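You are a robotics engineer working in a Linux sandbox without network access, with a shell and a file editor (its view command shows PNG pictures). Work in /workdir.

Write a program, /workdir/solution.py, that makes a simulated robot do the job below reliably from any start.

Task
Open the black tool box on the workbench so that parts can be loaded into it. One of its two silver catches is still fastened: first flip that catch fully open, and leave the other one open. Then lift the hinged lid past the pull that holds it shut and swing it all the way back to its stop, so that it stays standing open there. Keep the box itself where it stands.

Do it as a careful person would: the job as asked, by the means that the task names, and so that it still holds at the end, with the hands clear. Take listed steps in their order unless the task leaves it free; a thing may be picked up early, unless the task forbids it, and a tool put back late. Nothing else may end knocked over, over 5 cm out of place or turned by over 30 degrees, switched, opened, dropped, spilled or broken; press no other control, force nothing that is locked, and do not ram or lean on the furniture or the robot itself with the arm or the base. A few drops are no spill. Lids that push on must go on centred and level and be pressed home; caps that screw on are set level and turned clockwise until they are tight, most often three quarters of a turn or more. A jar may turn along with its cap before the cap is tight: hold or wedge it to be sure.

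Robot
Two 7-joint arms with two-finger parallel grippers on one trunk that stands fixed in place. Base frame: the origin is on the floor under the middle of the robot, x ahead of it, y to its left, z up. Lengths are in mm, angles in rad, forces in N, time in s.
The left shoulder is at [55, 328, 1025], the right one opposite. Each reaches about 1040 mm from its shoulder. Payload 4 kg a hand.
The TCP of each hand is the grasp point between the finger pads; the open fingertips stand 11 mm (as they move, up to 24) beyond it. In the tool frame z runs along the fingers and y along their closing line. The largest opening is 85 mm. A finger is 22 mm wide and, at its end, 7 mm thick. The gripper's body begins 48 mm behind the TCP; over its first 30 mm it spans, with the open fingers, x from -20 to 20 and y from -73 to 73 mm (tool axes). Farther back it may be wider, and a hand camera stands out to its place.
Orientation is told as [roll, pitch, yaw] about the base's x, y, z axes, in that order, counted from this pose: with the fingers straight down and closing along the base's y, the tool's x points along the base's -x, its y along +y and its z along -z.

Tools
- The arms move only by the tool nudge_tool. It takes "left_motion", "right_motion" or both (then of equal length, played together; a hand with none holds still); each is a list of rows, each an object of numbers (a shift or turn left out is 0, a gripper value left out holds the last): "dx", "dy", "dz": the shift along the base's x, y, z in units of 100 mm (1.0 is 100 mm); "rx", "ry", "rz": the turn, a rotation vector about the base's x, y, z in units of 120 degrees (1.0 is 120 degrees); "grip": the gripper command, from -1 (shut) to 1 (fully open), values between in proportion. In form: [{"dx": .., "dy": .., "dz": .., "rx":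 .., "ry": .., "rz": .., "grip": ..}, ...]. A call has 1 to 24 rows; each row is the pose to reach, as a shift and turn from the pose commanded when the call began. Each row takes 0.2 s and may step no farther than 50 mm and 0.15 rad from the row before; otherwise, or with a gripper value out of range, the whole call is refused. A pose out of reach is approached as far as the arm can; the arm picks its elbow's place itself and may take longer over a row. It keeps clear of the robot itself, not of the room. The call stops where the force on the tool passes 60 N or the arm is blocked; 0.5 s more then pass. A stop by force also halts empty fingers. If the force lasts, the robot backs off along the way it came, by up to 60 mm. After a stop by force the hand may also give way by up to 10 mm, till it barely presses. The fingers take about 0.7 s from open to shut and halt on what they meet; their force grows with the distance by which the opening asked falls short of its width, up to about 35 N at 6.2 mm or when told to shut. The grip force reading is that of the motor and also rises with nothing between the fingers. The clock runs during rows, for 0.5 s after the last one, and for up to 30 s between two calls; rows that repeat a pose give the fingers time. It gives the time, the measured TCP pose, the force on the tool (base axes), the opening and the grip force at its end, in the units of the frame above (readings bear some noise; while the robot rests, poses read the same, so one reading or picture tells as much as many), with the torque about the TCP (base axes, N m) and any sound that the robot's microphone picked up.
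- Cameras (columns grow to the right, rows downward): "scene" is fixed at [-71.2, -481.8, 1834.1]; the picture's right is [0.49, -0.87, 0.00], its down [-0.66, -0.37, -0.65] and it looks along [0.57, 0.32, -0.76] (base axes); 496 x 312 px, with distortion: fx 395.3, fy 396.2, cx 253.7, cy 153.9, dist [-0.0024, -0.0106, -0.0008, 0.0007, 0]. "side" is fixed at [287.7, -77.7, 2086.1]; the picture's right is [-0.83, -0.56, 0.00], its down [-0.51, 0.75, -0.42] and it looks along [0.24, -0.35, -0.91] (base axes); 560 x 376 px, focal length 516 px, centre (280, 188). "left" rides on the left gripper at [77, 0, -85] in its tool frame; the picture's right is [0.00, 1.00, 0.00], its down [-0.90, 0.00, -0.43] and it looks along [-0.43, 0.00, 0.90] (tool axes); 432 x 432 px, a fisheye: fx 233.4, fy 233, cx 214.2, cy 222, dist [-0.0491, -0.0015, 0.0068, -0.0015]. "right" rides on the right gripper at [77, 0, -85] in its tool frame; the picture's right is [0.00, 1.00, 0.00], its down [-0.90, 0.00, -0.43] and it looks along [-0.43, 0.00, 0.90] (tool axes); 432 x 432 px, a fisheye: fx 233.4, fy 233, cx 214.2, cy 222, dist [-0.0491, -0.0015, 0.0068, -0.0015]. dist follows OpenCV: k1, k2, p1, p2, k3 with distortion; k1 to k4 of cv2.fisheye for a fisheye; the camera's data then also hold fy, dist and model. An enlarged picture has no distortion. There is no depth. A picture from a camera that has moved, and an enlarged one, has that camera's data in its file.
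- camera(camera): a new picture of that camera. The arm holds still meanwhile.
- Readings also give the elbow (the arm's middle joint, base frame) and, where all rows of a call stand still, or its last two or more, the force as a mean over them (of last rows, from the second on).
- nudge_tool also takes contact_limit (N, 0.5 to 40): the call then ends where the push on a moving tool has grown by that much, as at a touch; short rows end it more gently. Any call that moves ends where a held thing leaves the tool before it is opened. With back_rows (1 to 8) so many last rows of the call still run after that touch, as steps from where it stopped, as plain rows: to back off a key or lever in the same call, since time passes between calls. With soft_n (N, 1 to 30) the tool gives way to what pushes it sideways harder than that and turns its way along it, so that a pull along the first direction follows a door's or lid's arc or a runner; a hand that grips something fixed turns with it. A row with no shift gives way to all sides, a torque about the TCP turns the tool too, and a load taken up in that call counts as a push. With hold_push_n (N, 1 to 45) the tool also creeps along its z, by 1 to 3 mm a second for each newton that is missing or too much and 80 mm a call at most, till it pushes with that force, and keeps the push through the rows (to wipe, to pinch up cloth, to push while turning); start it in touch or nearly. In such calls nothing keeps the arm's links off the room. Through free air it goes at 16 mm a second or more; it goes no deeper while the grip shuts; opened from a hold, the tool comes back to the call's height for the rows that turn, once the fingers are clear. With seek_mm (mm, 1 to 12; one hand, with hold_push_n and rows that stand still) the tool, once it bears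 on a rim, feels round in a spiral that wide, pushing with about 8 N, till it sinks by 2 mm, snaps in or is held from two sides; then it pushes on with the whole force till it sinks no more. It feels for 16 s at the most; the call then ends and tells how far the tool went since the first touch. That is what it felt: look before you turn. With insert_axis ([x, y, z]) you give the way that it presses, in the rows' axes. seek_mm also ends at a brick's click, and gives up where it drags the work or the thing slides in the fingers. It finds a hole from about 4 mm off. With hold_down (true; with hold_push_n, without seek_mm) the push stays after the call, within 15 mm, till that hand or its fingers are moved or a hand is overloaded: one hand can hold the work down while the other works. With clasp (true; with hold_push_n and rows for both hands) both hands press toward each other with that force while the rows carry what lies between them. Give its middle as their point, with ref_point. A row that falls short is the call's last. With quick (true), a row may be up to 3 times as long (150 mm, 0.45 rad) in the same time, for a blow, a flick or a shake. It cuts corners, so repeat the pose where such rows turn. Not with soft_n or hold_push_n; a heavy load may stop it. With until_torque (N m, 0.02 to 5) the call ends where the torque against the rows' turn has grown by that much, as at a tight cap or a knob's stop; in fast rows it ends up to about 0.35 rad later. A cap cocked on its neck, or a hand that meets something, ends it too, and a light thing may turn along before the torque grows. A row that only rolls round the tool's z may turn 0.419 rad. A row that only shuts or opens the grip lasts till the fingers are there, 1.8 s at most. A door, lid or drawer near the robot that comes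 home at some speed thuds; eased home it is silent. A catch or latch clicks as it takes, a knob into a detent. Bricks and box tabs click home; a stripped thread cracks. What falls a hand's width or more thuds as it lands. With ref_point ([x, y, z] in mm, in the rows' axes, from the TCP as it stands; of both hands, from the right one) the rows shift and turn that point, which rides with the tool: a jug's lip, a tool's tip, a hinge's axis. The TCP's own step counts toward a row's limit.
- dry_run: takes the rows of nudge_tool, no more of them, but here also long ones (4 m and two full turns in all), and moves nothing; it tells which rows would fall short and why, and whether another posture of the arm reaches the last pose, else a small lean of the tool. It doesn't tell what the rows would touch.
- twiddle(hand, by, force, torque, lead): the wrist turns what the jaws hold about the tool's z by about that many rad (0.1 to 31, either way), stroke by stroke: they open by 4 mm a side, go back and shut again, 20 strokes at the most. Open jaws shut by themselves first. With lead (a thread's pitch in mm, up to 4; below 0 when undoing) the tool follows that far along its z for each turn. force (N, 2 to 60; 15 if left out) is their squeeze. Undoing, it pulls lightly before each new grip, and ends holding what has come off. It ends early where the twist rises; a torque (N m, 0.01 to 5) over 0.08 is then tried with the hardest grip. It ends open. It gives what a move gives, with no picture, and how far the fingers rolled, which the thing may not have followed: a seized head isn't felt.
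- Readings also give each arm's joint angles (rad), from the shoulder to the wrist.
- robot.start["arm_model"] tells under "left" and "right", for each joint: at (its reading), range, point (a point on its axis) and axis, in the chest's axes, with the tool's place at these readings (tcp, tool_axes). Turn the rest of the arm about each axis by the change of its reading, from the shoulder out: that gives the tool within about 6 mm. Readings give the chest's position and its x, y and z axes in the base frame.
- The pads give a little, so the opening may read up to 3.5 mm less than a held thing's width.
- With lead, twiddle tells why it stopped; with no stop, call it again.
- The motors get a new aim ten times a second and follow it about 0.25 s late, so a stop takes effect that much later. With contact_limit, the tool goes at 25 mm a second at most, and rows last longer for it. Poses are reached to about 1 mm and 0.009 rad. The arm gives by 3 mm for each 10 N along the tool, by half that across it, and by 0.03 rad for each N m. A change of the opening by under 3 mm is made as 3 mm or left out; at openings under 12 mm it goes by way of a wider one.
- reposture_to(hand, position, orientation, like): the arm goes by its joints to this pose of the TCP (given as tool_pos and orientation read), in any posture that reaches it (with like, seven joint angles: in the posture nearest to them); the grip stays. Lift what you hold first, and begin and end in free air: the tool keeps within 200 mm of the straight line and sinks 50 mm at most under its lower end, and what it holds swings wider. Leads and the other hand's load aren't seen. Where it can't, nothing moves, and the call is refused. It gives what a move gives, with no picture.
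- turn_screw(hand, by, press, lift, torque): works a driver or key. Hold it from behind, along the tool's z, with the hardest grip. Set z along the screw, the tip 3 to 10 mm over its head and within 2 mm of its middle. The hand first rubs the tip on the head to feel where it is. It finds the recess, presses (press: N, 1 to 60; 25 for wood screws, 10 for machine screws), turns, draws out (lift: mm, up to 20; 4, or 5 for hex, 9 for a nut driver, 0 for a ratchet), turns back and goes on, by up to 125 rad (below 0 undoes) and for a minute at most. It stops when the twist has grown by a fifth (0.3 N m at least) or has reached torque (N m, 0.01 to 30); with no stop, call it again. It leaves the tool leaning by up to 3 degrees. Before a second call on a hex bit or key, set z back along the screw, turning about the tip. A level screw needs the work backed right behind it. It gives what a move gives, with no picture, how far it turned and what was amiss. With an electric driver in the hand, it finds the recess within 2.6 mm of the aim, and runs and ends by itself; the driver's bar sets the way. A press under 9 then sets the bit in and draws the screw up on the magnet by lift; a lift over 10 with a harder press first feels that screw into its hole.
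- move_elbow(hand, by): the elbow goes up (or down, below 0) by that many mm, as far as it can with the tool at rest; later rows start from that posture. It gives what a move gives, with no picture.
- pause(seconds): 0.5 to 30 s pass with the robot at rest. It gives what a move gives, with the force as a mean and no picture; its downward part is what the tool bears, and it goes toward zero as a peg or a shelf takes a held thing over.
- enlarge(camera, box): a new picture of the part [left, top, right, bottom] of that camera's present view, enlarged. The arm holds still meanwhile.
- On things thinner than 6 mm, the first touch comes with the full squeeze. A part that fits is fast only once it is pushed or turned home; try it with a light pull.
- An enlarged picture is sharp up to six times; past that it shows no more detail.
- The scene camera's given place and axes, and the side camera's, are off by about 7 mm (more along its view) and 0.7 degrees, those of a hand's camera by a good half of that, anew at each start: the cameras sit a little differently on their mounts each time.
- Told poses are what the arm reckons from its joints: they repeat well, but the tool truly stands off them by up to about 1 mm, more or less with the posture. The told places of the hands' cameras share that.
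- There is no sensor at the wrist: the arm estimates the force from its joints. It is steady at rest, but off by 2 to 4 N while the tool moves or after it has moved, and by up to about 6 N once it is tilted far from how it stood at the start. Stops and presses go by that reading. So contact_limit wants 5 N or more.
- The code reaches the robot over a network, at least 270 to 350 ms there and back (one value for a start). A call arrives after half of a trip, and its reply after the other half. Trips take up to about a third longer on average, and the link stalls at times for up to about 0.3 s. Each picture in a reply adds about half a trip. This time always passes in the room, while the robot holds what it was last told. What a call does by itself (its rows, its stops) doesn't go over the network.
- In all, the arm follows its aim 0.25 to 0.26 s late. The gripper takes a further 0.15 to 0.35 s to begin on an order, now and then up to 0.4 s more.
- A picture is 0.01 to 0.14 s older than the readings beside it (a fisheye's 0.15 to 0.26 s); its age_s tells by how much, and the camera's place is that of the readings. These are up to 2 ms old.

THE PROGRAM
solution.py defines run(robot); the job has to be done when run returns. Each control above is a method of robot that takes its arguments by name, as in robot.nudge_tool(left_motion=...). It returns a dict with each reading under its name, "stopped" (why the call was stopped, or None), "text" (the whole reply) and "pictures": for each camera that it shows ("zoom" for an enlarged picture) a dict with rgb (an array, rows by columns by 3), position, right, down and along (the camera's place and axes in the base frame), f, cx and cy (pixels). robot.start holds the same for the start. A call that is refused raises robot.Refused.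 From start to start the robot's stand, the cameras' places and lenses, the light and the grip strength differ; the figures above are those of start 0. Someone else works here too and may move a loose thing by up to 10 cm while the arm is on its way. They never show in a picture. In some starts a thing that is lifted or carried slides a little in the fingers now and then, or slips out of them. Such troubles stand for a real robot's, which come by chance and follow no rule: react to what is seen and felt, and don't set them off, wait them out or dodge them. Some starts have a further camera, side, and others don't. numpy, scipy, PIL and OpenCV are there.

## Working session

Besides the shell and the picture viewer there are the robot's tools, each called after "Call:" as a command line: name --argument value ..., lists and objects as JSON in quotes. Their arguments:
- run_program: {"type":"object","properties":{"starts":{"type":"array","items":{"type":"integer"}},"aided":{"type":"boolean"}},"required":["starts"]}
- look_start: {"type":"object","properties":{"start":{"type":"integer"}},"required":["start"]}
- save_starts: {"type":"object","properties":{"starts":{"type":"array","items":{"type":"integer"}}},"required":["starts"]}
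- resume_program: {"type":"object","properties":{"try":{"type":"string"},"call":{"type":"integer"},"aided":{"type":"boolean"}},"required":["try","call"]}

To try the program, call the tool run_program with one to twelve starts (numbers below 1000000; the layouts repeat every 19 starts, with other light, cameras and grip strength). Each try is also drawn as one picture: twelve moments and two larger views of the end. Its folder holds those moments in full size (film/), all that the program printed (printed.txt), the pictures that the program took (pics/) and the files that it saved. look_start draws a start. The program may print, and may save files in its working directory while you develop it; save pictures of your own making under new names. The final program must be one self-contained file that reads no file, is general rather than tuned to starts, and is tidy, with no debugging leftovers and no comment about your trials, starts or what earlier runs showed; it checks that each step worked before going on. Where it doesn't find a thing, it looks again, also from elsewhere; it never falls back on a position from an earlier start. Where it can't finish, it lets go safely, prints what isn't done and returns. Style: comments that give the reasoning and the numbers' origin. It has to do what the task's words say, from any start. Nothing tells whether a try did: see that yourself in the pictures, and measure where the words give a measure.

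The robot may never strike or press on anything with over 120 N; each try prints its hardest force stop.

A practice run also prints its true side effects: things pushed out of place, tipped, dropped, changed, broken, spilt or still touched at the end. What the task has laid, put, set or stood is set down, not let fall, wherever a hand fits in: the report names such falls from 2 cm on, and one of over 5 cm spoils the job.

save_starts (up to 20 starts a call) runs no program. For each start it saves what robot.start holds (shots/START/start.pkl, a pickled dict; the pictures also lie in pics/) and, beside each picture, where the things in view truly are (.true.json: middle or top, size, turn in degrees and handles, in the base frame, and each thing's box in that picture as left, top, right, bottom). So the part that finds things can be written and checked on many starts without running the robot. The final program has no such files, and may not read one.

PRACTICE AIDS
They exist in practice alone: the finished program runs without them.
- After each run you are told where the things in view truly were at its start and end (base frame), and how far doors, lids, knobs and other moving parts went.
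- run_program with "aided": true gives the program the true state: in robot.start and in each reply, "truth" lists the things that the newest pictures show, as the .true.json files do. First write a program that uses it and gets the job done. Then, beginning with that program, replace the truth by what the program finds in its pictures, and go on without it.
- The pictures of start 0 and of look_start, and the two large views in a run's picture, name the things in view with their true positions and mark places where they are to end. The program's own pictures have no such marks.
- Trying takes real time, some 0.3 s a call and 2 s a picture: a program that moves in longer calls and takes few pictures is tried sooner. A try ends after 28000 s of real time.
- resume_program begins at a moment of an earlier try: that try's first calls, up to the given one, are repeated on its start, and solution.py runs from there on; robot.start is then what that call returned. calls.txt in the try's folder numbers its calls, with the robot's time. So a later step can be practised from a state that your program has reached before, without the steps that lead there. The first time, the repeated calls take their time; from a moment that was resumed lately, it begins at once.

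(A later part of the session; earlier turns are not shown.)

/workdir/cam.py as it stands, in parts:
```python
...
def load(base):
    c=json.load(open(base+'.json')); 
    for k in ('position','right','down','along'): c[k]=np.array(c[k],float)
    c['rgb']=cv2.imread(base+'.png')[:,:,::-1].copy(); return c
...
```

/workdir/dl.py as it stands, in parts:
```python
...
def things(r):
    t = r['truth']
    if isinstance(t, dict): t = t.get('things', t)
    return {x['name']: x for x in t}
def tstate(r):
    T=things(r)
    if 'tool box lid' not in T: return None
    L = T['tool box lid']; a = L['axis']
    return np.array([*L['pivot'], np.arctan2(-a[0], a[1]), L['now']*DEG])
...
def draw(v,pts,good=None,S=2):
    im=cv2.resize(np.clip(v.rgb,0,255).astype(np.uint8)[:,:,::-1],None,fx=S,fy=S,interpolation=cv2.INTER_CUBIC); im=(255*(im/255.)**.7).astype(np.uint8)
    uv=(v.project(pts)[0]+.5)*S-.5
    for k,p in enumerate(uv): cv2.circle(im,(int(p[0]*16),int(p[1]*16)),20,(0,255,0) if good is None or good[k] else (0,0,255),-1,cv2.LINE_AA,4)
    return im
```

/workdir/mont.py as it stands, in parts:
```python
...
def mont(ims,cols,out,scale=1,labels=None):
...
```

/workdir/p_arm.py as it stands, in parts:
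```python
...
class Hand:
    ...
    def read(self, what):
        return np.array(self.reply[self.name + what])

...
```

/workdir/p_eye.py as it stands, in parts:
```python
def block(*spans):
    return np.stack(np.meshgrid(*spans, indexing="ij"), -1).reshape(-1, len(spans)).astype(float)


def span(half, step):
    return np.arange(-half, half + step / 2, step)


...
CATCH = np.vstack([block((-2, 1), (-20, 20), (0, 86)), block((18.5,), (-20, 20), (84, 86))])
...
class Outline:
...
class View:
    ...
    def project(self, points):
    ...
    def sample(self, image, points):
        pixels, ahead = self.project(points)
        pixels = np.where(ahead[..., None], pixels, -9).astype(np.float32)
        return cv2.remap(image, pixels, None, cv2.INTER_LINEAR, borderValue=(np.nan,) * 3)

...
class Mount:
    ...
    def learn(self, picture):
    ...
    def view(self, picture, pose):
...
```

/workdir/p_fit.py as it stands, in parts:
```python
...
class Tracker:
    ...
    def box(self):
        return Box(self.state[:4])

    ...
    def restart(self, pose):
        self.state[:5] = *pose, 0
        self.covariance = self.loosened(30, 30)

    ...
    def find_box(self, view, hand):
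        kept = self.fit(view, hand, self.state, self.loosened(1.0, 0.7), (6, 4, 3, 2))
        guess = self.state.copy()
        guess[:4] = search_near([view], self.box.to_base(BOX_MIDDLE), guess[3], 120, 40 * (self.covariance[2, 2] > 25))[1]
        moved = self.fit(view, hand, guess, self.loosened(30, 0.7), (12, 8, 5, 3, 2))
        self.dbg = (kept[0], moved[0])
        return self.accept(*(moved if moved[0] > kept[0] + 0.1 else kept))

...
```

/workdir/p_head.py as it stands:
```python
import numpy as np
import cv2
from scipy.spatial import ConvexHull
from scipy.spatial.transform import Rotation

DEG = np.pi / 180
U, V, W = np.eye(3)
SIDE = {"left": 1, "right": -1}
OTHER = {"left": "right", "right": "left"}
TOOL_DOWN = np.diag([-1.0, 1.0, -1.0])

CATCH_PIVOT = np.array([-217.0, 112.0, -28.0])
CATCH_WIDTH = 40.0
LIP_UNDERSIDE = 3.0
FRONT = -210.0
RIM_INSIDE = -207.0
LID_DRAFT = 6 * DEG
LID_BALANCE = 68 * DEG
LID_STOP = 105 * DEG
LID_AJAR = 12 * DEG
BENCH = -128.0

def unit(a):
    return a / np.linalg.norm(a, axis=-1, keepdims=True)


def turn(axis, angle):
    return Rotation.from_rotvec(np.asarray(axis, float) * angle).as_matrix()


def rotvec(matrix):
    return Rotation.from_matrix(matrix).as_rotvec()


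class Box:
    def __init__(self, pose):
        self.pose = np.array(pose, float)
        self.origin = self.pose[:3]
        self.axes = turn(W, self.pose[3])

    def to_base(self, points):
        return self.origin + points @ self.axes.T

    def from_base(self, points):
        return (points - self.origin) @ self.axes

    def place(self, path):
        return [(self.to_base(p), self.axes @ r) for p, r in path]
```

```bash
cd /workdir && cat p_eye.py
```

```text
def block(*spans):
    return np.stack(np.meshgrid(*spans, indexing="ij"), -1).reshape(-1, len(spans)).astype(float)


def span(half, step):
    return np.arange(-half, half + step / 2, step)


def shell(height, front, corner, rounding):
    back, half_length, draft = -4.0, 199.0, 5 * DEG
    levels = [(0.0, 0.0)]
    for a in np.linspace(draft, np.pi / 2, 5):
        w = abs(height) - rounding * (1 - np.sin(a))
        levels.append((np.sign(height) * w, (abs(height) - rounding) * np.tan(draft) + rounding * (1 - np.cos(a))))
    around = (np.arange(24) + 0.5) * np.pi / 12
    rays = np.column_stack([np.cos(around), np.sin(around)])
    rings = []
    for w, inset in levels:
        radius = max(corner - inset, 2.0)
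        ring = np.sign(rays) * (np.array([(back - front) / 2, half_length]) - inset - radius) + radius * rays
        rings.append(np.column_stack([ring + [(back + front) / 2, 0], np.full(24, w)]))
    return np.vstack(rings)


BODY = shell(-125.0, -213.0, 17.0, 3.0)
LID = shell(54.6, -210.0, 12.0, 8.0)
CATCH = np.vstack([block((-2, 1), (-20, 20), (0, 86)), block((18.5,), (-20, 20), (84, 86))])
BOX_MIDDLE = np.array([-107.0, 0.0, -35.0])
BOX_HALF = np.array([100.0, 196.0, 89.0])
PADS = [block((-11, 11), (42.9 * s, 49.9 * s), (-26, 11)) for s in (1, -1)]
GRIPPER = [block((-13, 13), (40 * s, 57 * s), (-30, 13)) for s in (1, -1)] + [block((-21, 21), (-76, 76), (-70, -25))]
CAMERA_PLACE = np.array([77.0, 0.0, -85.0])
CAMERA_AXES = turn(V, -np.arctan2(0.43, 0.903)) @ np.column_stack([V, -U, W])


class Outline:
    def __init__(self, solid, eye, spacing=0.015):
        cloud = np.vstack([solid, eye])
        hull = ConvexHull(cloud)
        cone = (hull.simplices == len(solid)).any(1)
        self.planes = hull.equations[cone]
        a, b = cloud[np.sort(hull.simplices[cone], 1)[:, :2].T]
        lengths = np.linalg.norm(unit(a - eye) - unit(b - eye), axis=1) + 1e-9
        ends = np.cumsum(lengths)
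        steps = np.arange(spacing / 2, ends[-1], spacing)
        i = np.searchsorted(ends, steps)
        self.points = b[i] + (a[i] - b[i]) * ((ends[i] - steps) / lengths[i])[:, None]
        self.normals = self.planes[i, :3]

    def covers(self, points):
        return (points @ self.planes[:, :3].T + self.planes[:, 3]).max(-1) < 2.0


class View:
    def __init__(self, picture):
        self.eye = np.array(picture["position"], float)
        self.axes = np.column_stack([picture[k] for k in ("right", "down", "along")])
        self.focal = np.array([picture["f"], picture.get("fy", picture["f"])])
        self.centre = np.array([picture["cx"], picture["cy"]])
        self.fisheye = picture.get("model") == "fisheye"
        self.dist = np.array(picture.get("dist", np.zeros(5)), float)
        self.rgb = cv2.GaussianBlur(picture["rgb"].astype(np.float32), (0, 0), 0.6)
        self.light = 2 * self.rgb.max(2) - self.rgb.min(2)

    def project(self, points):
        x, y, z = np.moveaxis((points - self.eye) @ self.axes, -1, 0)
        k, r = self.dist, np.hypot(x, y) + 1e-9
        t = np.arctan2(r, z)
        if self.fisheye:
            scale = t * np.polyval([*k[::-1], 1], t * t) / r
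        else:
            scale = np.polyval([k[4], k[1], k[0], 1], np.minimum(np.tan(t) ** 2, 1)) / np.maximum(z, 1)
        return np.stack([x * scale, y * scale], -1) * self.focal + self.centre, t < 1.08

    def sample(self, image, points):
        pixels, ahead = self.project(points)
        pixels = np.where(ahead[..., None], pixels, -9).astype(np.float32)
        return cv2.remap(image, pixels, None, cv2.INTER_LINEAR, borderValue=(np.nan,) * 3)

    def blank(self, solid):
        pixels = self.project(Outline(solid, self.eye).points)[0]
        hidden = cv2.fillConvexPoly(np.zeros(self.light.shape, np.uint8), cv2.convexHull(pixels.astype(np.int32)), 1)
        self.light[hidden > 0] = self.rgb[hidden > 0] = np.nan

    def contrast(self, points, outward):
        inner, outer = self.sample(self.light, points - outward), self.sample(self.light, points + outward)
        return np.nan_to_num((outer - inner) / (outer + inner + 40))

    def edges(self, points, normals, reach):
        pixel = np.linalg.norm(points - self.eye, axis=1) / self.focal[0]
        steps = span(reach + 2.5, 0.5)
        light = self.sample(self.light, points[:, None] + (pixel[:, None] * normals)[:, None] * steps[:, None])
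        inner, outer = light[:, 1:-9], light[:, 9:-1]
        rise = np.nan_to_num(light[:, 6:-2] - light[:, 2:-6])
        peak = (rise[:, 1:-1] >= rise[:, :-2]) & (rise[:, 1:-1] > rise[:, 2:])
        merit = peak * np.nan_to_num((outer - inner) / (outer + inner + 40)) * (1 - 0.4 * (steps[5:-5] / reach) ** 2)
        rows, i = np.arange(len(points)), merit.argmax(1) + 1
        before, at, after = (rise[rows, i + d] for d in (-1, 0, 1))
        offsets = steps[i + 4] + 0.25 * (before - after) / np.minimum(before - 2 * at + after, -1e-6)
        return np.where(merit.max(1) > 0.07, offsets, np.inf), pixel


def robust_step(slopes, offsets, scale, pull, prior):
    found = np.isfinite(offsets)
    slopes, offsets, information = slopes[found], offsets[found], np.linalg.inv(prior)
    step = np.zeros(len(pull))
    for width in (2 * scale, 1.4 * scale, scale, scale):
        weights = 1 / (1 + ((offsets - slopes @ step) / width) ** 2) ** 2 / (2 * scale) ** 2
        covariance = np.linalg.inv(slopes.T @ (weights[:, None] * slopes) + information)
        step = covariance @ (slopes.T @ (weights * offsets) + information @ pull)
    return step, covariance


class Mount:
    def __init__(self):
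        self.error = np.zeros(6)
        self.brightest = 0.0

    def place(self, view, position=np.zeros(3), axes=np.eye(3)):
        view.eye = position + axes @ (CAMERA_PLACE + self.error[:3])
        view.axes = axes @ turn(self.error[3:], 1) @ CAMERA_AXES

    def learn(self, picture):
        view = View(picture)
        view.light = self.brightest = np.maximum(view.light, self.brightest)
        view.eye, view.axes = CAMERA_PLACE, CAMERA_AXES
        lines = [Outline(pad, view.eye, 0.008) for pad in PADS]
        points, normals = np.vstack([line.points for line in lines]), np.vstack([line.normals for line in lines])
        bare = (points[:, 2] > 10.9) | ((np.abs(points[:, 1]) < 43) & (points[:, 2] > -20))
        points, normals = points[bare], normals[bare]
        shifts = block(span(12, 1), span(12, 1), span(15, 1.5))
        merit = view.contrast(points - shifts[:, None], 0.7 * normals).mean(1)
        self.error = np.r_[shifts[merit.argmax()], 0, 0, 0]
        prior = np.diag(np.repeat([3.0, 0.25 * DEG], 3) ** 2)
        for reach in (5, 3, 2):
            self.place(view)
            offsets, pixel = view.edges(points, normals, reach)
            slopes = -np.hstack([normals, np.cross(points - view.eye, normals)]) / pixel[:, None]
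            self.error += robust_step(slopes, offsets, reach / 3, -self.error, prior)[0]

    def view(self, picture, pose):
        self.learn(picture)
        view = View(picture)
        self.place(view)
        for part in GRIPPER:
            view.blank(part)
        self.place(view, *pose)
        return view


def search(views, middles, yaws, margin):
    ends = (-1, 1)
    marks = np.vstack([block(span(0.75, 0.5), ends, ends), block(ends, span(0.875, 0.25), ends),
                       block(ends, ends, span(0.6, 0.6))])
    faces = np.trunc(marks)
    found = []
    for yaw in yaws:
        axes = turn(W, yaw)
        merit = 0
        for view in views:
            on_outline = (((view.eye - middles) @ axes)[:, None] * faces > BOX_HALF).sum(-1) == 1
            contrast = view.contrast(middles[:, None] + marks * BOX_HALF @ axes.T, 0.7 * margin * faces @ axes.T)
            merit = merit + (contrast * on_outline).sum(1) / np.maximum(on_outline.sum(1), 1)
        found.append((merit.max() / len(views), middles[merit.argmax()], yaw))
    return max(found, key=lambda entry: entry[0])


def search_near(views, middle, yaw, reach, rise=0):
    middles = middle + block(span(reach, reach / 10), span(reach, reach / 10), span(rise, 20))
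    _, middle, yaw = search(views, middles, yaw + span(reach / 4, reach / 24) * DEG, 5 + reach / 12)
    merit, middle, yaw = search(views, middle + block(span(12, 4), span(12, 4), span(rise / 2, 5)), yaw + span(4, 1) * DEG, 8)
    return merit, np.r_[middle - turn(W, yaw) @ BOX_MIDDLE, yaw]


def search_room(views):
    middles = block(np.arange(250, 1200, 25), span(1000, 25), np.arange(750, 1101, 50))
    lights = [view.sample(view.light, middles[None, ::1].reshape(8, -1, 3)).ravel() / np.nanpercentile(view.light, 90) for view in views]
    middles = middles[np.any([light < 0.5 for light in lights], 0)]
    _, middle, yaw = search(views, middles, np.arange(0, 180, 12) * DEG, 22)
    if middle @ turn(W, yaw) @ U < 0:
        yaw -= np.pi
    return search_near(views, middle, yaw, 40, 40)
```

```bash
cd /workdir && cat p_fit.py f9.py f8.py dl.py mont.py
```

```text
def box_edges(view, state):
    box = Box(state[:4])
    body, lid = (Outline(box.to_base(solid), view.eye) for solid in (BODY, LID @ turn(V, state[4]).T))
    points, normals = np.vstack([lid.points, body.points]), np.vstack([lid.normals, body.normals])
    on_lid = np.arange(len(points)) < len(lid.points)
    seen = ~np.where(on_lid, body.covers(points), lid.covers(points))
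    seen &= np.isfinite(view.sample(view.light, points[None])[0])
    return points[seen], normals[seen], on_lid[seen]


class Tracker:
    def __init__(self):
        self.state = np.zeros(11)
        self.covariance = np.diag(np.r_[np.zeros(4), 0.1 * DEG, [0.4 * DEG] * 6] ** 2)

    @property
    def box(self):
        return Box(self.state[:4])

    def loosened(self, level, upright=0.0, lid=0.0):
        return self.covariance + np.diag(np.r_[level, level, upright, level / 250, lid, np.zeros(6)] ** 2)

    def restart(self, pose):
        self.state[:5] = *pose, 0
        self.covariance = self.loosened(30, 30)

    def fit(self, view, hand, guess, prior, reaches):
        tilt = slice(5, 8) if hand.side > 0 else slice(8, 11)
        position, axes = hand.pose()
        state = guess.copy()
        for reach in reaches:
            hand.mount.place(view, position, axes @ turn(state[tilt], 1))
            points, normals, on_lid = box_edges(view, state)
            if len(points) < 30:
                return 0.0, guess, prior
            offsets, pixel = view.edges(points, normals, reach)
            moment = np.cross(points - state[:3], normals)
            slopes = np.zeros((len(points), 11))
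            slopes[:, :5] = np.column_stack([normals, moment @ W, on_lid * (moment @ turn(W, state[3]) @ V)])
            slopes[:, tilt] = -np.cross(points - position, normals) @ axes
            slopes /= pixel[:, None]
            step, covariance = robust_step(slopes, offsets, reach / 2.5, guess - state, prior)
            state += step
        return np.sum(np.abs(offsets - slopes @ step) < 1.5) / max(len(points), 80), state, covariance

    def find_box(self, view, hand):
        kept = self.fit(view, hand, self.state, self.loosened(1.0, 0.7), (6, 4, 3, 2))
        guess = self.state.copy()
        guess[:4] = search_near([view], self.box.to_base(BOX_MIDDLE), guess[3], 120, 40 * (self.covariance[2, 2] > 25))[1]
        moved = self.fit(view, hand, guess, self.loosened(30, 0.7), (12, 8, 5, 3, 2))
        self.dbg = (kept[0], moved[0])
        return self.accept(*(moved if moved[0] > kept[0] + 0.1 else kept))

    def find_lid(self, view, hand):
        def merit(angle):
            points, normals, on_lid = box_edges(view, np.r_[self.state[:4], angle])
            return view.contrast(points[None], 5 * normals).sum() / max(len(points), 80)

        guess = self.state.copy()
        guess[4] = max(np.arange(0, 110, 2) * DEG, key=merit)
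        self.dbg = guess[4] / DEG
        return self.accept(*self.fit(view, hand, guess, self.loosened(1.5, 0.7, 5 * DEG), (8, 5, 3, 2)))

    def accept(self, share, state, covariance):
        self.share = share
        if share > 0.5:
            self.state, self.covariance = state, covariance
        return share > 0.5

    def catch_angle(self, view, side):
        box, pivot = self.box, CATCH_PIVOT * [1, side, 1]
        shifts = block(span(2, 1), span(2, 1), (0,)) @ box.axes.T

        def merit(angle):
            line = Outline(box.to_base(pivot + CATCH @ turn(V, -angle).T), view.eye, 0.008)
            outward = 1.5 * line.normals * np.linalg.norm(line.points - view.eye, axis=1)[:, None] / view.focal[0]
            inner, outer = (view.sample(view.rgb, line.points + shifts[:, None] + s * outward) for s in (-1, 1))
            change = np.nan_to_num(np.linalg.norm(outer - inner, axis=-1))
            return (change / (change + 30)).mean(1).max()

        scores = [(merit(angle), angle) for angle in np.arange(0, 97, 3) * DEG]
        self.dbg = scores
        return max(scores)
exec(open('p_head.py').read()+open('p_paths.py').read()+open('p_eye.py').read()+open('p_fit.py').read()+open('dl.py').read())
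import sys,time
class H:
    def __init__(s,n): s.side=SIDE[n]; s.mount=Mount()
    def pose(s): return s.p
for path in sys.argv[1:]:
    D=pickle.load(open(path+'/dump.pkl','rb')); st=D[0]['reply']; hands={n:H(n) for n in SIDE}
    for n in SIDE: hands[n].mount.learn(st['pictures'][n])
    T=Tracker(); T.restart(search_room([View(st['pictures']['scene'])])[1])
    lifter=[e['cam'] for e in D if e['tag']=='lip_mid'][0]
    for d in D:
        if d['cam'] not in SIDE or d['tag'] in('raised','astride','ajar_near','lid_near_shut') or (d['tag']=='ajar' and d['cam']==lifter) or (d['tag'] in('taken','balance') and d['cam']!=lifter): continue
        h=hands[d['cam']]; h.p=d['pose']; t0=time.time(); v=h.mount.view(d['reply']['pictures'][d['cam']],h.p); t=tstate(d['reply'])
        ok=T.find_box(v,h) if t[4]<.01 else T.find_lid(v,h)
        tgt=np.array([-210,-112,45.]) if d['tag'][:5] in('surve','catch') else np.array([-210,0,0.]) if t[4]<.01 else turn(V,t[4])@[-210,0,0]
        e=Box(t[:4]).from_base(T.box.to_base(tgt))-tgt
        o=f"{path[-1]} {d['cam'][0]} {d['tag']:16s} {T.share:.2f} {np.round(T.dbg,2)} err {e.round(1)} yaw {(T.state[3]-t[3])/DEG:.1f} lid {(T.state[4]-t[4])/DEG:.1f}"
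        if d['tag'] in('survey','catch_far','catch_clear','catch_after_mid','lip_far','end','taken'):
            for sd in (1,-1):
                m,a=T.catch_angle(v,sd); other=max(s for s,b in T.dbg if abs(b-a)>15*DEG); o+=f" | {a/DEG:.0f} {m:.2f}/{other:.2f}"
        print(o,flush=True)
exec(open('p_head.py').read()+open('p_eye.py').read()+open('dl.py').read())
import time,sys
L={0:[706,-460,928,0],1:[895,174,928,45*DEG],2:[931,209,928,45*DEG]}
for s in range(int(sys.argv[1]),19,2):
    st=pickle.load(open(f'shots/{s}/start.pkl','rb')); t=np.array(L[0 if s in(0,3,6) else 1 if s in (1,4,7,9,11,13,15,17) else 2]); o=f'{s:2d}'
    for cams in (('scene',),('scene','side')):
        t0=time.time(); m,p=search_room([View(st['pictures'][c]) for c in cams])
        o+=f'  {m:.2f} {(p-t)[:3].round()} {(p-t)[3]/DEG:.0f} {time.time()-t0:.1f}s'.ljust(46)
    print(o,flush=True)
import pickle,glob
np.set_printoptions(precision=2,suppress=True,linewidth=200)
from mont import mont
def things(r):
    t = r['truth']
    if isinstance(t, dict): t = t.get('things', t)
    return {x['name']: x for x in t}
def tstate(r):
    T=things(r)
    if 'tool box lid' not in T: return None
    L = T['tool box lid']; a = L['axis']
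    return np.array([*L['pivot'], np.arctan2(-a[0], a[1]), L['now']*DEG])
def implied(pic):
    A=np.column_stack([pic[k] for k in ('right','down','along')]); R=Rotation.from_matrix(A@CAMERA_AXES.T).as_matrix()
    return np.array(pic['position'])-R@CAMERA_PLACE,R
def loadrun(path,skip=('ajar',)):
    D=pickle.load(open(path+'/dump.pkl','rb')); out=[]
    for h in SIDE:
        M=Mount(); M.learn(D[0]['reply']['pictures'][h])
        ds=[d for d in D if d['cam']==h and not (d['tag'] in skip and h==[e['cam'] for e in D if e['tag']=='lip_mid'][0])]
        for d in ds[:4]: M.learn(d['reply']['pictures'][h])
        for d in ds:
            pic=d['reply']['pictures'][h]; v=View(pic); M.place(v,implied(pic))
            out.append(dict(view=v,tag=d['tag'],hand=h,truth=tstate(d['reply']),run=path,pic=pic,pose=d.get('pose'),mount=M.error.copy(),T=things(d['reply'])))
    return out
def draw(v,pts,good=None,S=2):
    im=cv2.resize(np.clip(v.rgb,0,255).astype(np.uint8)[:,:,::-1],None,fx=S,fy=S,interpolation=cv2.INTER_CUBIC); im=(255*(im/255.)**.7).astype(np.uint8)
    uv=(v.project(pts)[0]+.5)*S-.5
    for k,p in enumerate(uv): cv2.circle(im,(int(p[0]*16),int(p[1]*16)),20,(0,255,0) if good is None or good[k] else (0,0,255),-1,cv2.LINE_AA,4)
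    return im
import cv2,numpy as np,sys
def mont(ims,cols,out,scale=1,labels=None):
    h=max(i.shape[0] for i in ims);w=max(i.shape[1] for i in ims)
    rows=(len(ims)+cols-1)//cols
    M=np.zeros((rows*h,cols*w,3),np.uint8)
    for k,i in enumerate(ims):
        i=i.copy()
        if i.ndim==2: i=cv2.cvtColor(i,cv2.COLOR_GRAY2BGR)
        if labels: cv2.putText(i,str(labels[k]),(5,18),0,0.6,(0,255,255),2)
        M[k//cols*h:k//cols*h+i.shape[0],k%cols*w:k%cols*w+i.shape[1]]=i
    if scale!=1: M=cv2.resize(M,None,fx=scale,fy=scale,interpolation=cv2.INTER_CUBIC if scale>1 else cv2.INTER_AREA)
    cv2.imwrite(out,M)
```

```bash
cd /workdir && rm -f data.pkl && ls runs runs/009_start3 v | head -100; cat > f10.py <<'EOF'
exec(open('p_head.py').read()+open('p_paths.py').read()+open('p_eye.py').read()+open('p_fit.py').read()+open('dl.py').read())
import sys
ims=[];lab=[]
for path in ('runs/009_start3','runs/009_start4','runs/009_start5'):
    D=pickle.load(open(path+'/dump.pkl','rb'))
    for d in D:
        if d['cam'] in SIDE and d['tag'] in('survey','catch_far','catch_clear','catch_after_far'):
            ims.append(d['reply']['pictures'][d['cam']]['rgb'][:,:,::-1]); lab.append(path[-1]+d['tag'])
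mont(ims,4,'v/c1.png',labels=lab)
EOF
python f10.py
```

```text
runs:
002_start0
003_start0
004_start2
005_start2
006_start2
007_start2
008_start0
008_start1
008_start2
009_start3
009_start4
009_start5
009_start6
009_start7
009_start8

runs/009_start3:
calls.txt
dump.pkl
film
film.png
pics
printed.txt
solution.py

v:
a.png
b.png
ims.pkl
left.png
o1.txt
o2.txt
right.png
scene.png
side.png
```

View /workdir/v/c1.png

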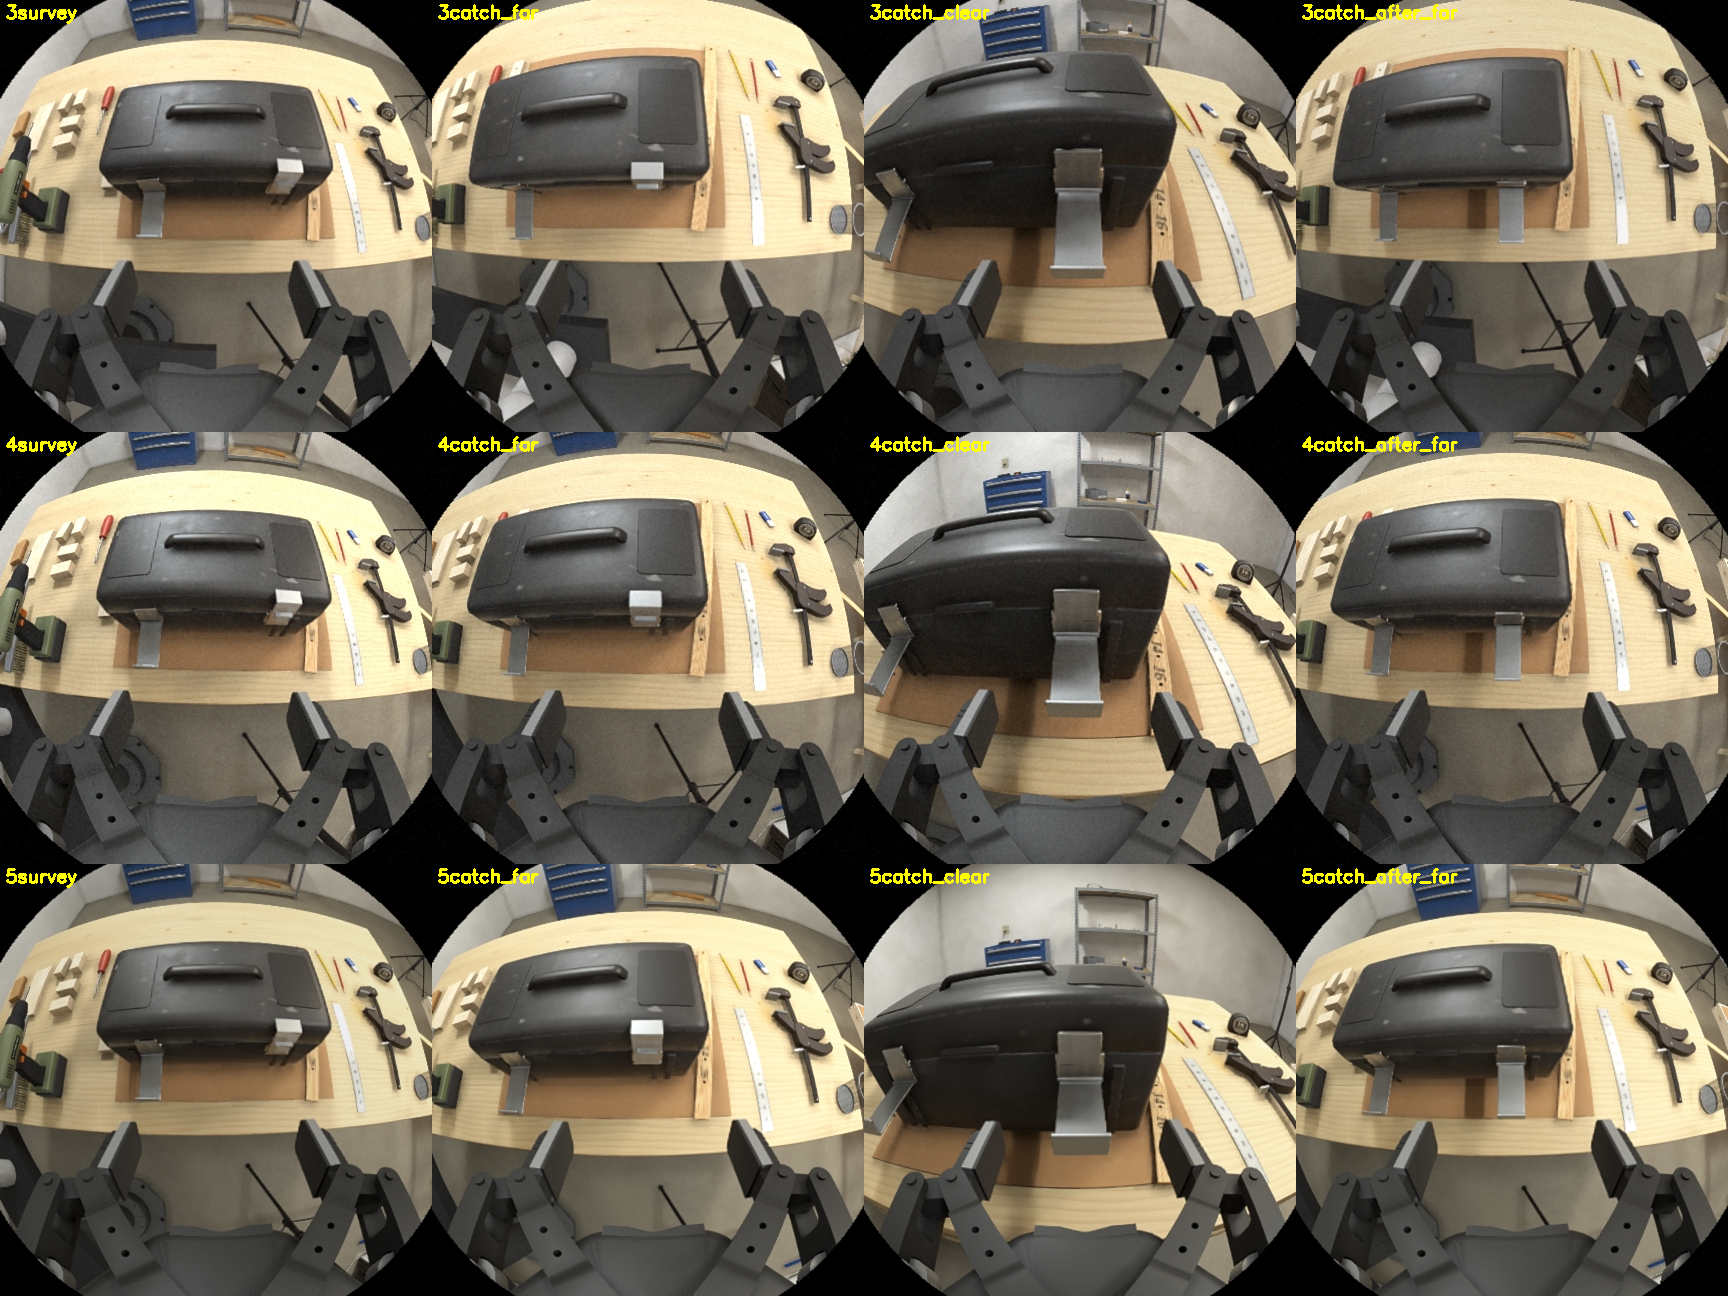

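```bash
cd /workdir && cat > f10.py <<'EOF'
exec(open('p_head.py').read()+open('p_paths.py').read()+open('p_eye.py').read()+open('p_fit.py').read()+open('dl.py').read())
import sys
class H:
    def __init__(s,n): s.side=SIDE[n]; s.mount=Mount()
    def pose(s): return s.p
ims=[];lab=[]
for path in ('runs/009_start3','runs/009_start4','runs/009_start5'):
    D=pickle.load(open(path+'/dump.pkl','rb')); st=D[0]['reply']; hands={n:H(n) for n in SIDE}
    for n in SIDE: hands[n].mount.learn(st['pictures'][n])
    T=Tracker(); T.restart(tstate(st)[:4])
    for d in D:
        if d['cam'] in SIDE and d['tag'] in('survey','catch_far','catch_mid','catch_near','catch_clear','catch_after_mid','catch_after_far'):
            h=hands[d['cam']]; h.p=d['pose']; v=h.mount.view(d['reply']['pictures'][d['cam']],h.p); T.find_box(v,h)
            if d['tag'] not in ('survey','catch_near','catch_clear','catch_after_mid'): continue
            a=things(d['reply'])['tool box right catch']['now']
            pivot=CATCH_PIVOT*[1,-1,1]
            line=Outline(T.box.to_base(pivot+CATCH@turn(V,-a*DEG).T),v.eye,0.008)
            v.rgb=d['reply']['pictures'][d['cam']]['rgb'].astype(np.float32)
            im=draw(v,line.points,S=4); c=(v.project(line.points)[0].mean(0)*4).astype(int)
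            im=np.pad(im,((250,250),(250,250),(0,0)))
            ims.append(im[c[1]:c[1]+500,c[0]+50:c[0]+450]); lab.append(path[-1]+d['tag']+f' {a}')
mont(ims,4,'v/c1.png',labels=lab)
print(things(d['reply'])['tool box right catch'])
EOF
python f10.py
```

```text
{'name': 'tool box right catch', 'centre': [818.0, -63.0, 901.0], 'handles': [[820.0, -61.0, 893.0]], 'moves': 'turns', 'axis': [0.71, -0.71, 0.0], 'pivot': [856.0, -26.0, 900.0], 'now': 90.0, 'shut_open': [0.0, 90.0]}
```

View /workdir/v/c1.png

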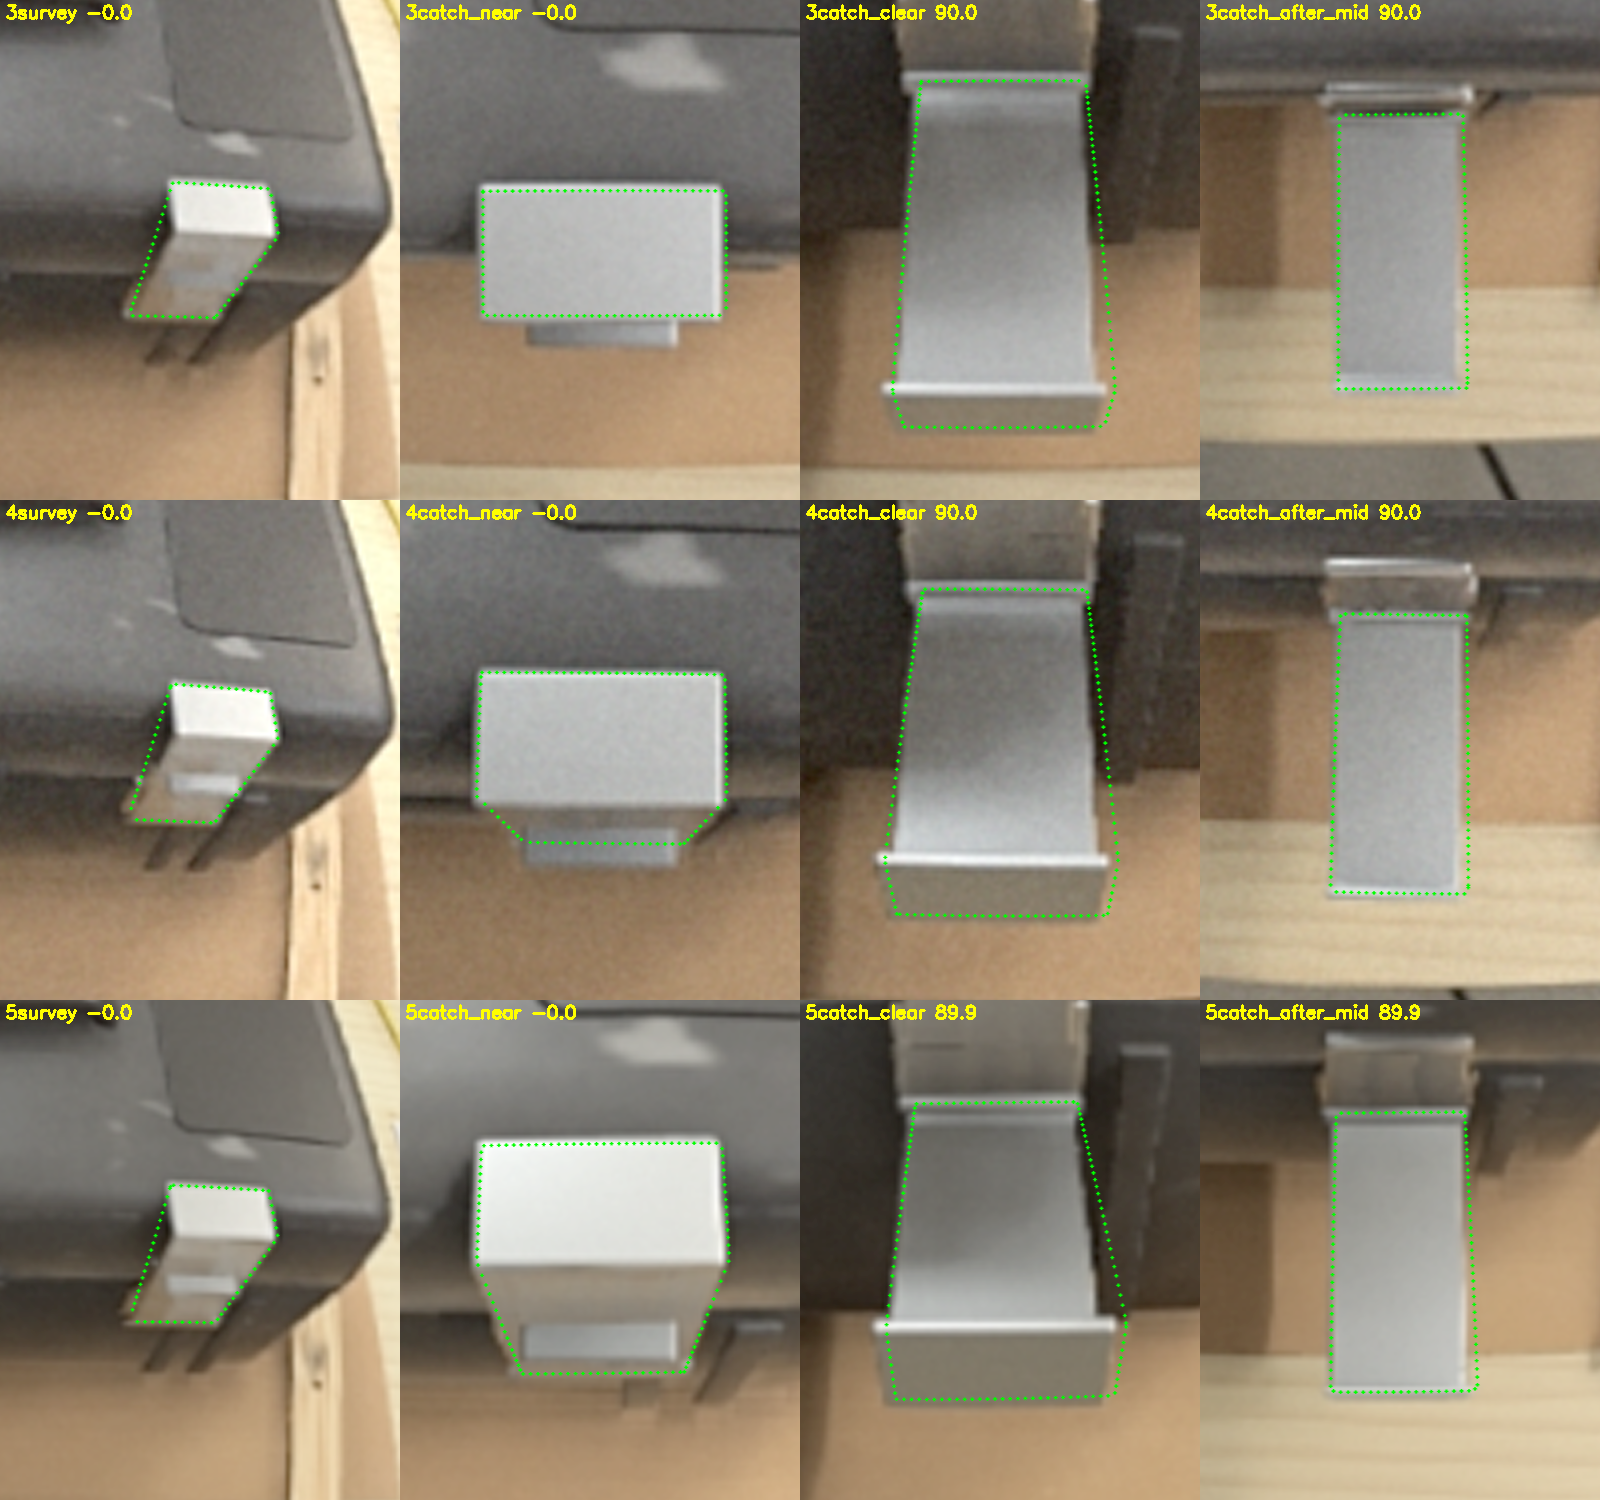

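```bash
cd /workdir && cat > f11.py <<'EOF'
exec(open('p_head.py').read()+open('p_paths.py').read()+open('p_eye.py').read()+open('p_fit.py').read()+open('dl.py').read())
import sys
class H:
    def __init__(s,n): s.side=SIDE[n]; s.mount=Mount()
    def pose(s): return s.p
EDGES=[(block((-0.5,),(-19.5,19.5),np.arange(50,86,3)),W),(block(np.arange(2,18,4),(-20,20),(85,)),U),(block((-2,18.5),span(18,3),(85.5,)),V)]
MARKS=np.vstack([e for e,_ in EDGES]); RUNS=np.vstack([np.tile(t,(len(e),1)) for e,t in EDGES])
def catch_angle(box,view,side):
    pivot=box.to_base(CATCH_PIVOT*[1,side,1]); shifts=block(span(2,1),span(2,1),(0,))@box.axes.T
    def merit(angle):
        axes=box.axes@turn(V,-angle)
        points=pivot+MARKS@axes.T; rays=points-view.eye
        across=1.2*unit(np.cross(RUNS@axes.T,rays))*np.linalg.norm(rays,axis=1)[:,None]/view.focal[0]
        a,b=(view.sample(view.rgb,points+shifts[:,None]+s*across) for s in (-1,1))
        change=np.nan_to_num(np.linalg.norm(a-b,axis=-1))
        return (change/(change+25)).mean(1).max()
    return [(merit(a*DEG),a) for a in np.arange(0,100,3)]
def hook(box,view,side):
    pivot=CATCH_PIVOT*[1,side,1]
    on,off=(np.nanmedian(view.sample(view.light,box.to_base(pivot+block((5,9,13),v,(86,)))[None])) for v in (span(12,6),(-36,-30,30,36)))
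    return on/off
for path in sys.argv[1:]:
    D=pickle.load(open(path+'/dump.pkl','rb')); st=D[0]['reply']; hands={n:H(n) for n in SIDE}
    for n in SIDE: hands[n].mount.learn(st['pictures'][n])
    T=Tracker(); T.restart(tstate(st)[:4])
    for d in D:
        if d['cam'] in SIDE and d['tag'] in('survey','catch_far','catch_mid','catch_near','catch_clear','catch_after_mid','catch_after_far','lip_far'):
            h=hands[d['cam']]; h.p=d['pose']; v=h.mount.view(d['reply']['pictures'][d['cam']],h.p); T.find_box(v,h)
            o=f"{path[-1]} {d['tag']:16s} {T.share:.2f}"
            for sd in (1,-1):
                s=catch_angle(T.box,v,sd); m,a=max(s); other=max((x,b) for x,b in s if abs(b-a)>20); o+=f" | {a:3.0f} {m:.2f} / {other[1]:3.0f} {other[0]:.2f} hook {hook(T.box,v,sd):.2f}"
            print(o,flush=True)
EOF
(python f11.py runs/009_start{3,4,5} > v/o1.txt &  python f11.py runs/009_start{6,7,8} > v/o2.txt; wait); cat v/o1.txt v/o2.txt | sort -k2,2 -s
```

```text
3 catch_after_far  0.85 |  87 0.59 /   3 0.53 hook 1.06 |  96 0.61 /   3 0.54 hook 0.97
4 catch_after_far  0.79 |  93 0.57 /  12 0.52 hook 1.03 |  93 0.65 /   6 0.54 hook 0.94
5 catch_after_far  0.88 |  90 0.58 /  30 0.48 hook 1.04 |  99 0.75 /  21 0.66 hook 0.96
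6 catch_after_far  0.82 |  87 0.62 /   3 0.60 hook 1.02 |  99 0.57 /   3 0.57 hook 0.97
7 catch_after_far  0.80 |  93 0.52 /  12 0.52 hook 1.05 |  18 0.60 /  93 0.56 hook 0.99
8 catch_after_far  0.87 |  90 0.66 /  24 0.49 hook 1.04 |  90 0.73 /  21 0.62 hook 0.99
3 catch_after_mid  0.82 |  87 0.61 /   0 0.53 hook 1.00 |  93 0.55 /   0 0.51 hook 0.93
4 catch_after_mid  0.77 |  87 0.62 /   3 0.53 hook 1.04 |   6 0.52 /  60 0.30 hook 0.99
5 catch_after_mid  0.84 |   9 0.51 /  36 0.30 hook 1.10 |  18 0.49 /  42 0.28 hook 0.98
6 catch_after_mid  0.79 |  90 0.63 /   0 0.55 hook 1.06 |  81 0.60 /   3 0.57 hook 0.91
7 catch_after_mid  0.82 |  87 0.49 /   3 0.49 hook 1.02 |   6 0.49 /  75 0.37 hook 0.96
8 catch_after_mid  0.85 |  12 0.53 /  33 0.34 hook 1.08 |  21 0.51 /  51 0.30 hook 1.03
3 catch_clear      0.69 |  90 0.64 /   3 0.27 hook 1.05 |  84 0.56 /  33 0.36 hook 0.91
4 catch_clear      0.73 |  90 0.56 /   0 0.34 hook 0.96 |  81 0.61 /  39 0.41 hook 1.14
5 catch_clear      0.70 |  90 0.50 /   0 0.40 hook 0.98 |  78 0.46 /  45 0.42 hook 0.88
6 catch_clear      0.66 |  90 0.64 /   0 0.25 hook 1.04 |  84 0.58 /  21 0.42 hook 0.92
7 catch_clear      0.71 |  87 0.54 /   0 0.31 hook 0.98 |  81 0.61 /  39 0.39 hook 0.93
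8 catch_clear      0.75 |  90 0.48 /   0 0.44 hook 0.99 |  78 0.47 /  45 0.41 hook 0.80
3 catch_far        0.86 |  87 0.59 /   3 0.55 hook 0.98 |   0 0.82 /  60 0.28 hook 3.42
4 catch_far        0.81 |  87 0.54 /  12 0.53 hook 1.05 |   0 0.81 /  21 0.42 hook 3.78
5 catch_far        0.93 |  90 0.62 /  24 0.44 hook 1.02 |   0 0.85 /  24 0.54 hook 3.43
6 catch_far        0.85 |  87 0.61 /   3 0.56 hook 1.05 |   0 0.83 /  63 0.31 hook 2.76
7 catch_far        0.83 |  90 0.57 /  15 0.52 hook 1.07 |   0 0.80 /  21 0.42 hook 3.03
8 catch_far        0.91 |  96 0.64 /  27 0.48 hook 0.94 |   0 0.86 /  27 0.54 hook 2.74
3 catch_mid        0.81 |  87 0.59 /   0 0.56 hook 1.01 |   0 0.80 /  48 0.26 hook 2.61
4 catch_mid        0.74 |  87 0.61 /   6 0.54 hook 1.09 |   0 0.75 /  63 0.29 hook 3.35
5 catch_mid        0.89 |  12 0.52 /  33 0.33 hook 1.06 |   0 0.82 /  21 0.40 hook 3.43
6 catch_mid        0.86 |  90 0.64 /   0 0.56 hook 1.00 |   0 0.83 /  45 0.27 hook 2.42
7 catch_mid        0.77 |  90 0.53 /   3 0.51 hook 1.03 |   0 0.72 /  21 0.30 hook 3.08
8 catch_mid        0.88 |  12 0.52 /  39 0.33 hook 1.00 |   0 0.82 /  21 0.43 hook 2.75
3 catch_near       0.65 |  63 0.30 /   0 0.24 hook 1.11 |   0 0.47 /  30 0.18 hook 2.56
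4 catch_near       0.87 |   0 0.26 /  48 0.20 hook 0.92 |   0 0.71 /  21 0.18 hook 3.28
5 catch_near       0.73 |   6 0.25 /  54 0.23 hook 1.03 |   0 0.70 /  21 0.22 hook 3.64
6 catch_near       0.63 |  63 0.29 /   0 0.25 hook 1.09 |   0 0.53 /  33 0.19 hook 2.29
7 catch_near       0.87 |   0 0.28 /  57 0.20 hook 0.93 |   0 0.70 /  21 0.17 hook 2.76
8 catch_near       0.78 |   6 0.23 /  54 0.21 hook 1.02 |   0 0.72 /  21 0.21 hook 3.15
3 lip_far          0.86 |  12 0.40 /  33 0.12 hook 0.94 |  90 0.66 /  27 0.51 hook 0.98
4 lip_far          0.91 |  36 0.49 /  15 0.34 hook 0.99 |  15 0.57 /  45 0.31 hook 0.96
5 lip_far          0.90 |  36 0.48 /  15 0.34 hook 1.00 |  15 0.55 /  45 0.34 hook 0.97
6 lip_far          0.89 |  12 0.36 /  33 0.17 hook 0.94 |  93 0.58 /  21 0.52 hook 0.99
7 lip_far          0.89 |  45 0.46 /  15 0.34 hook 0.99 |  15 0.54 /  45 0.34 hook 1.00
8 lip_far          0.90 |  36 0.48 /  15 0.36 hook 0.98 |  15 0.54 /  45 0.36 hook 0.98
3 survey           0.90 |  87 0.68 /   9 0.41 hook 1.00 |   0 0.84 /  99 0.48 hook 3.58
4 survey           0.91 |  96 0.69 /  21 0.42 hook 1.02 |   0 0.85 /  99 0.50 hook 3.57
5 survey           0.93 |  90 0.64 /  21 0.38 hook 0.96 |   0 0.83 /  99 0.46 hook 3.30
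6 survey           0.92 |  90 0.68 /   6 0.46 hook 1.01 |   0 0.86 /  99 0.51 hook 2.67
7 survey           0.93 |  87 0.61 /   6 0.39 hook 0.97 |   0 0.84 /  24 0.46 hook 3.20
8 survey           0.94 |  99 0.65 /  24 0.44 hook 0.97 |   0 0.86 /  99 0.51 hook 2.55
```

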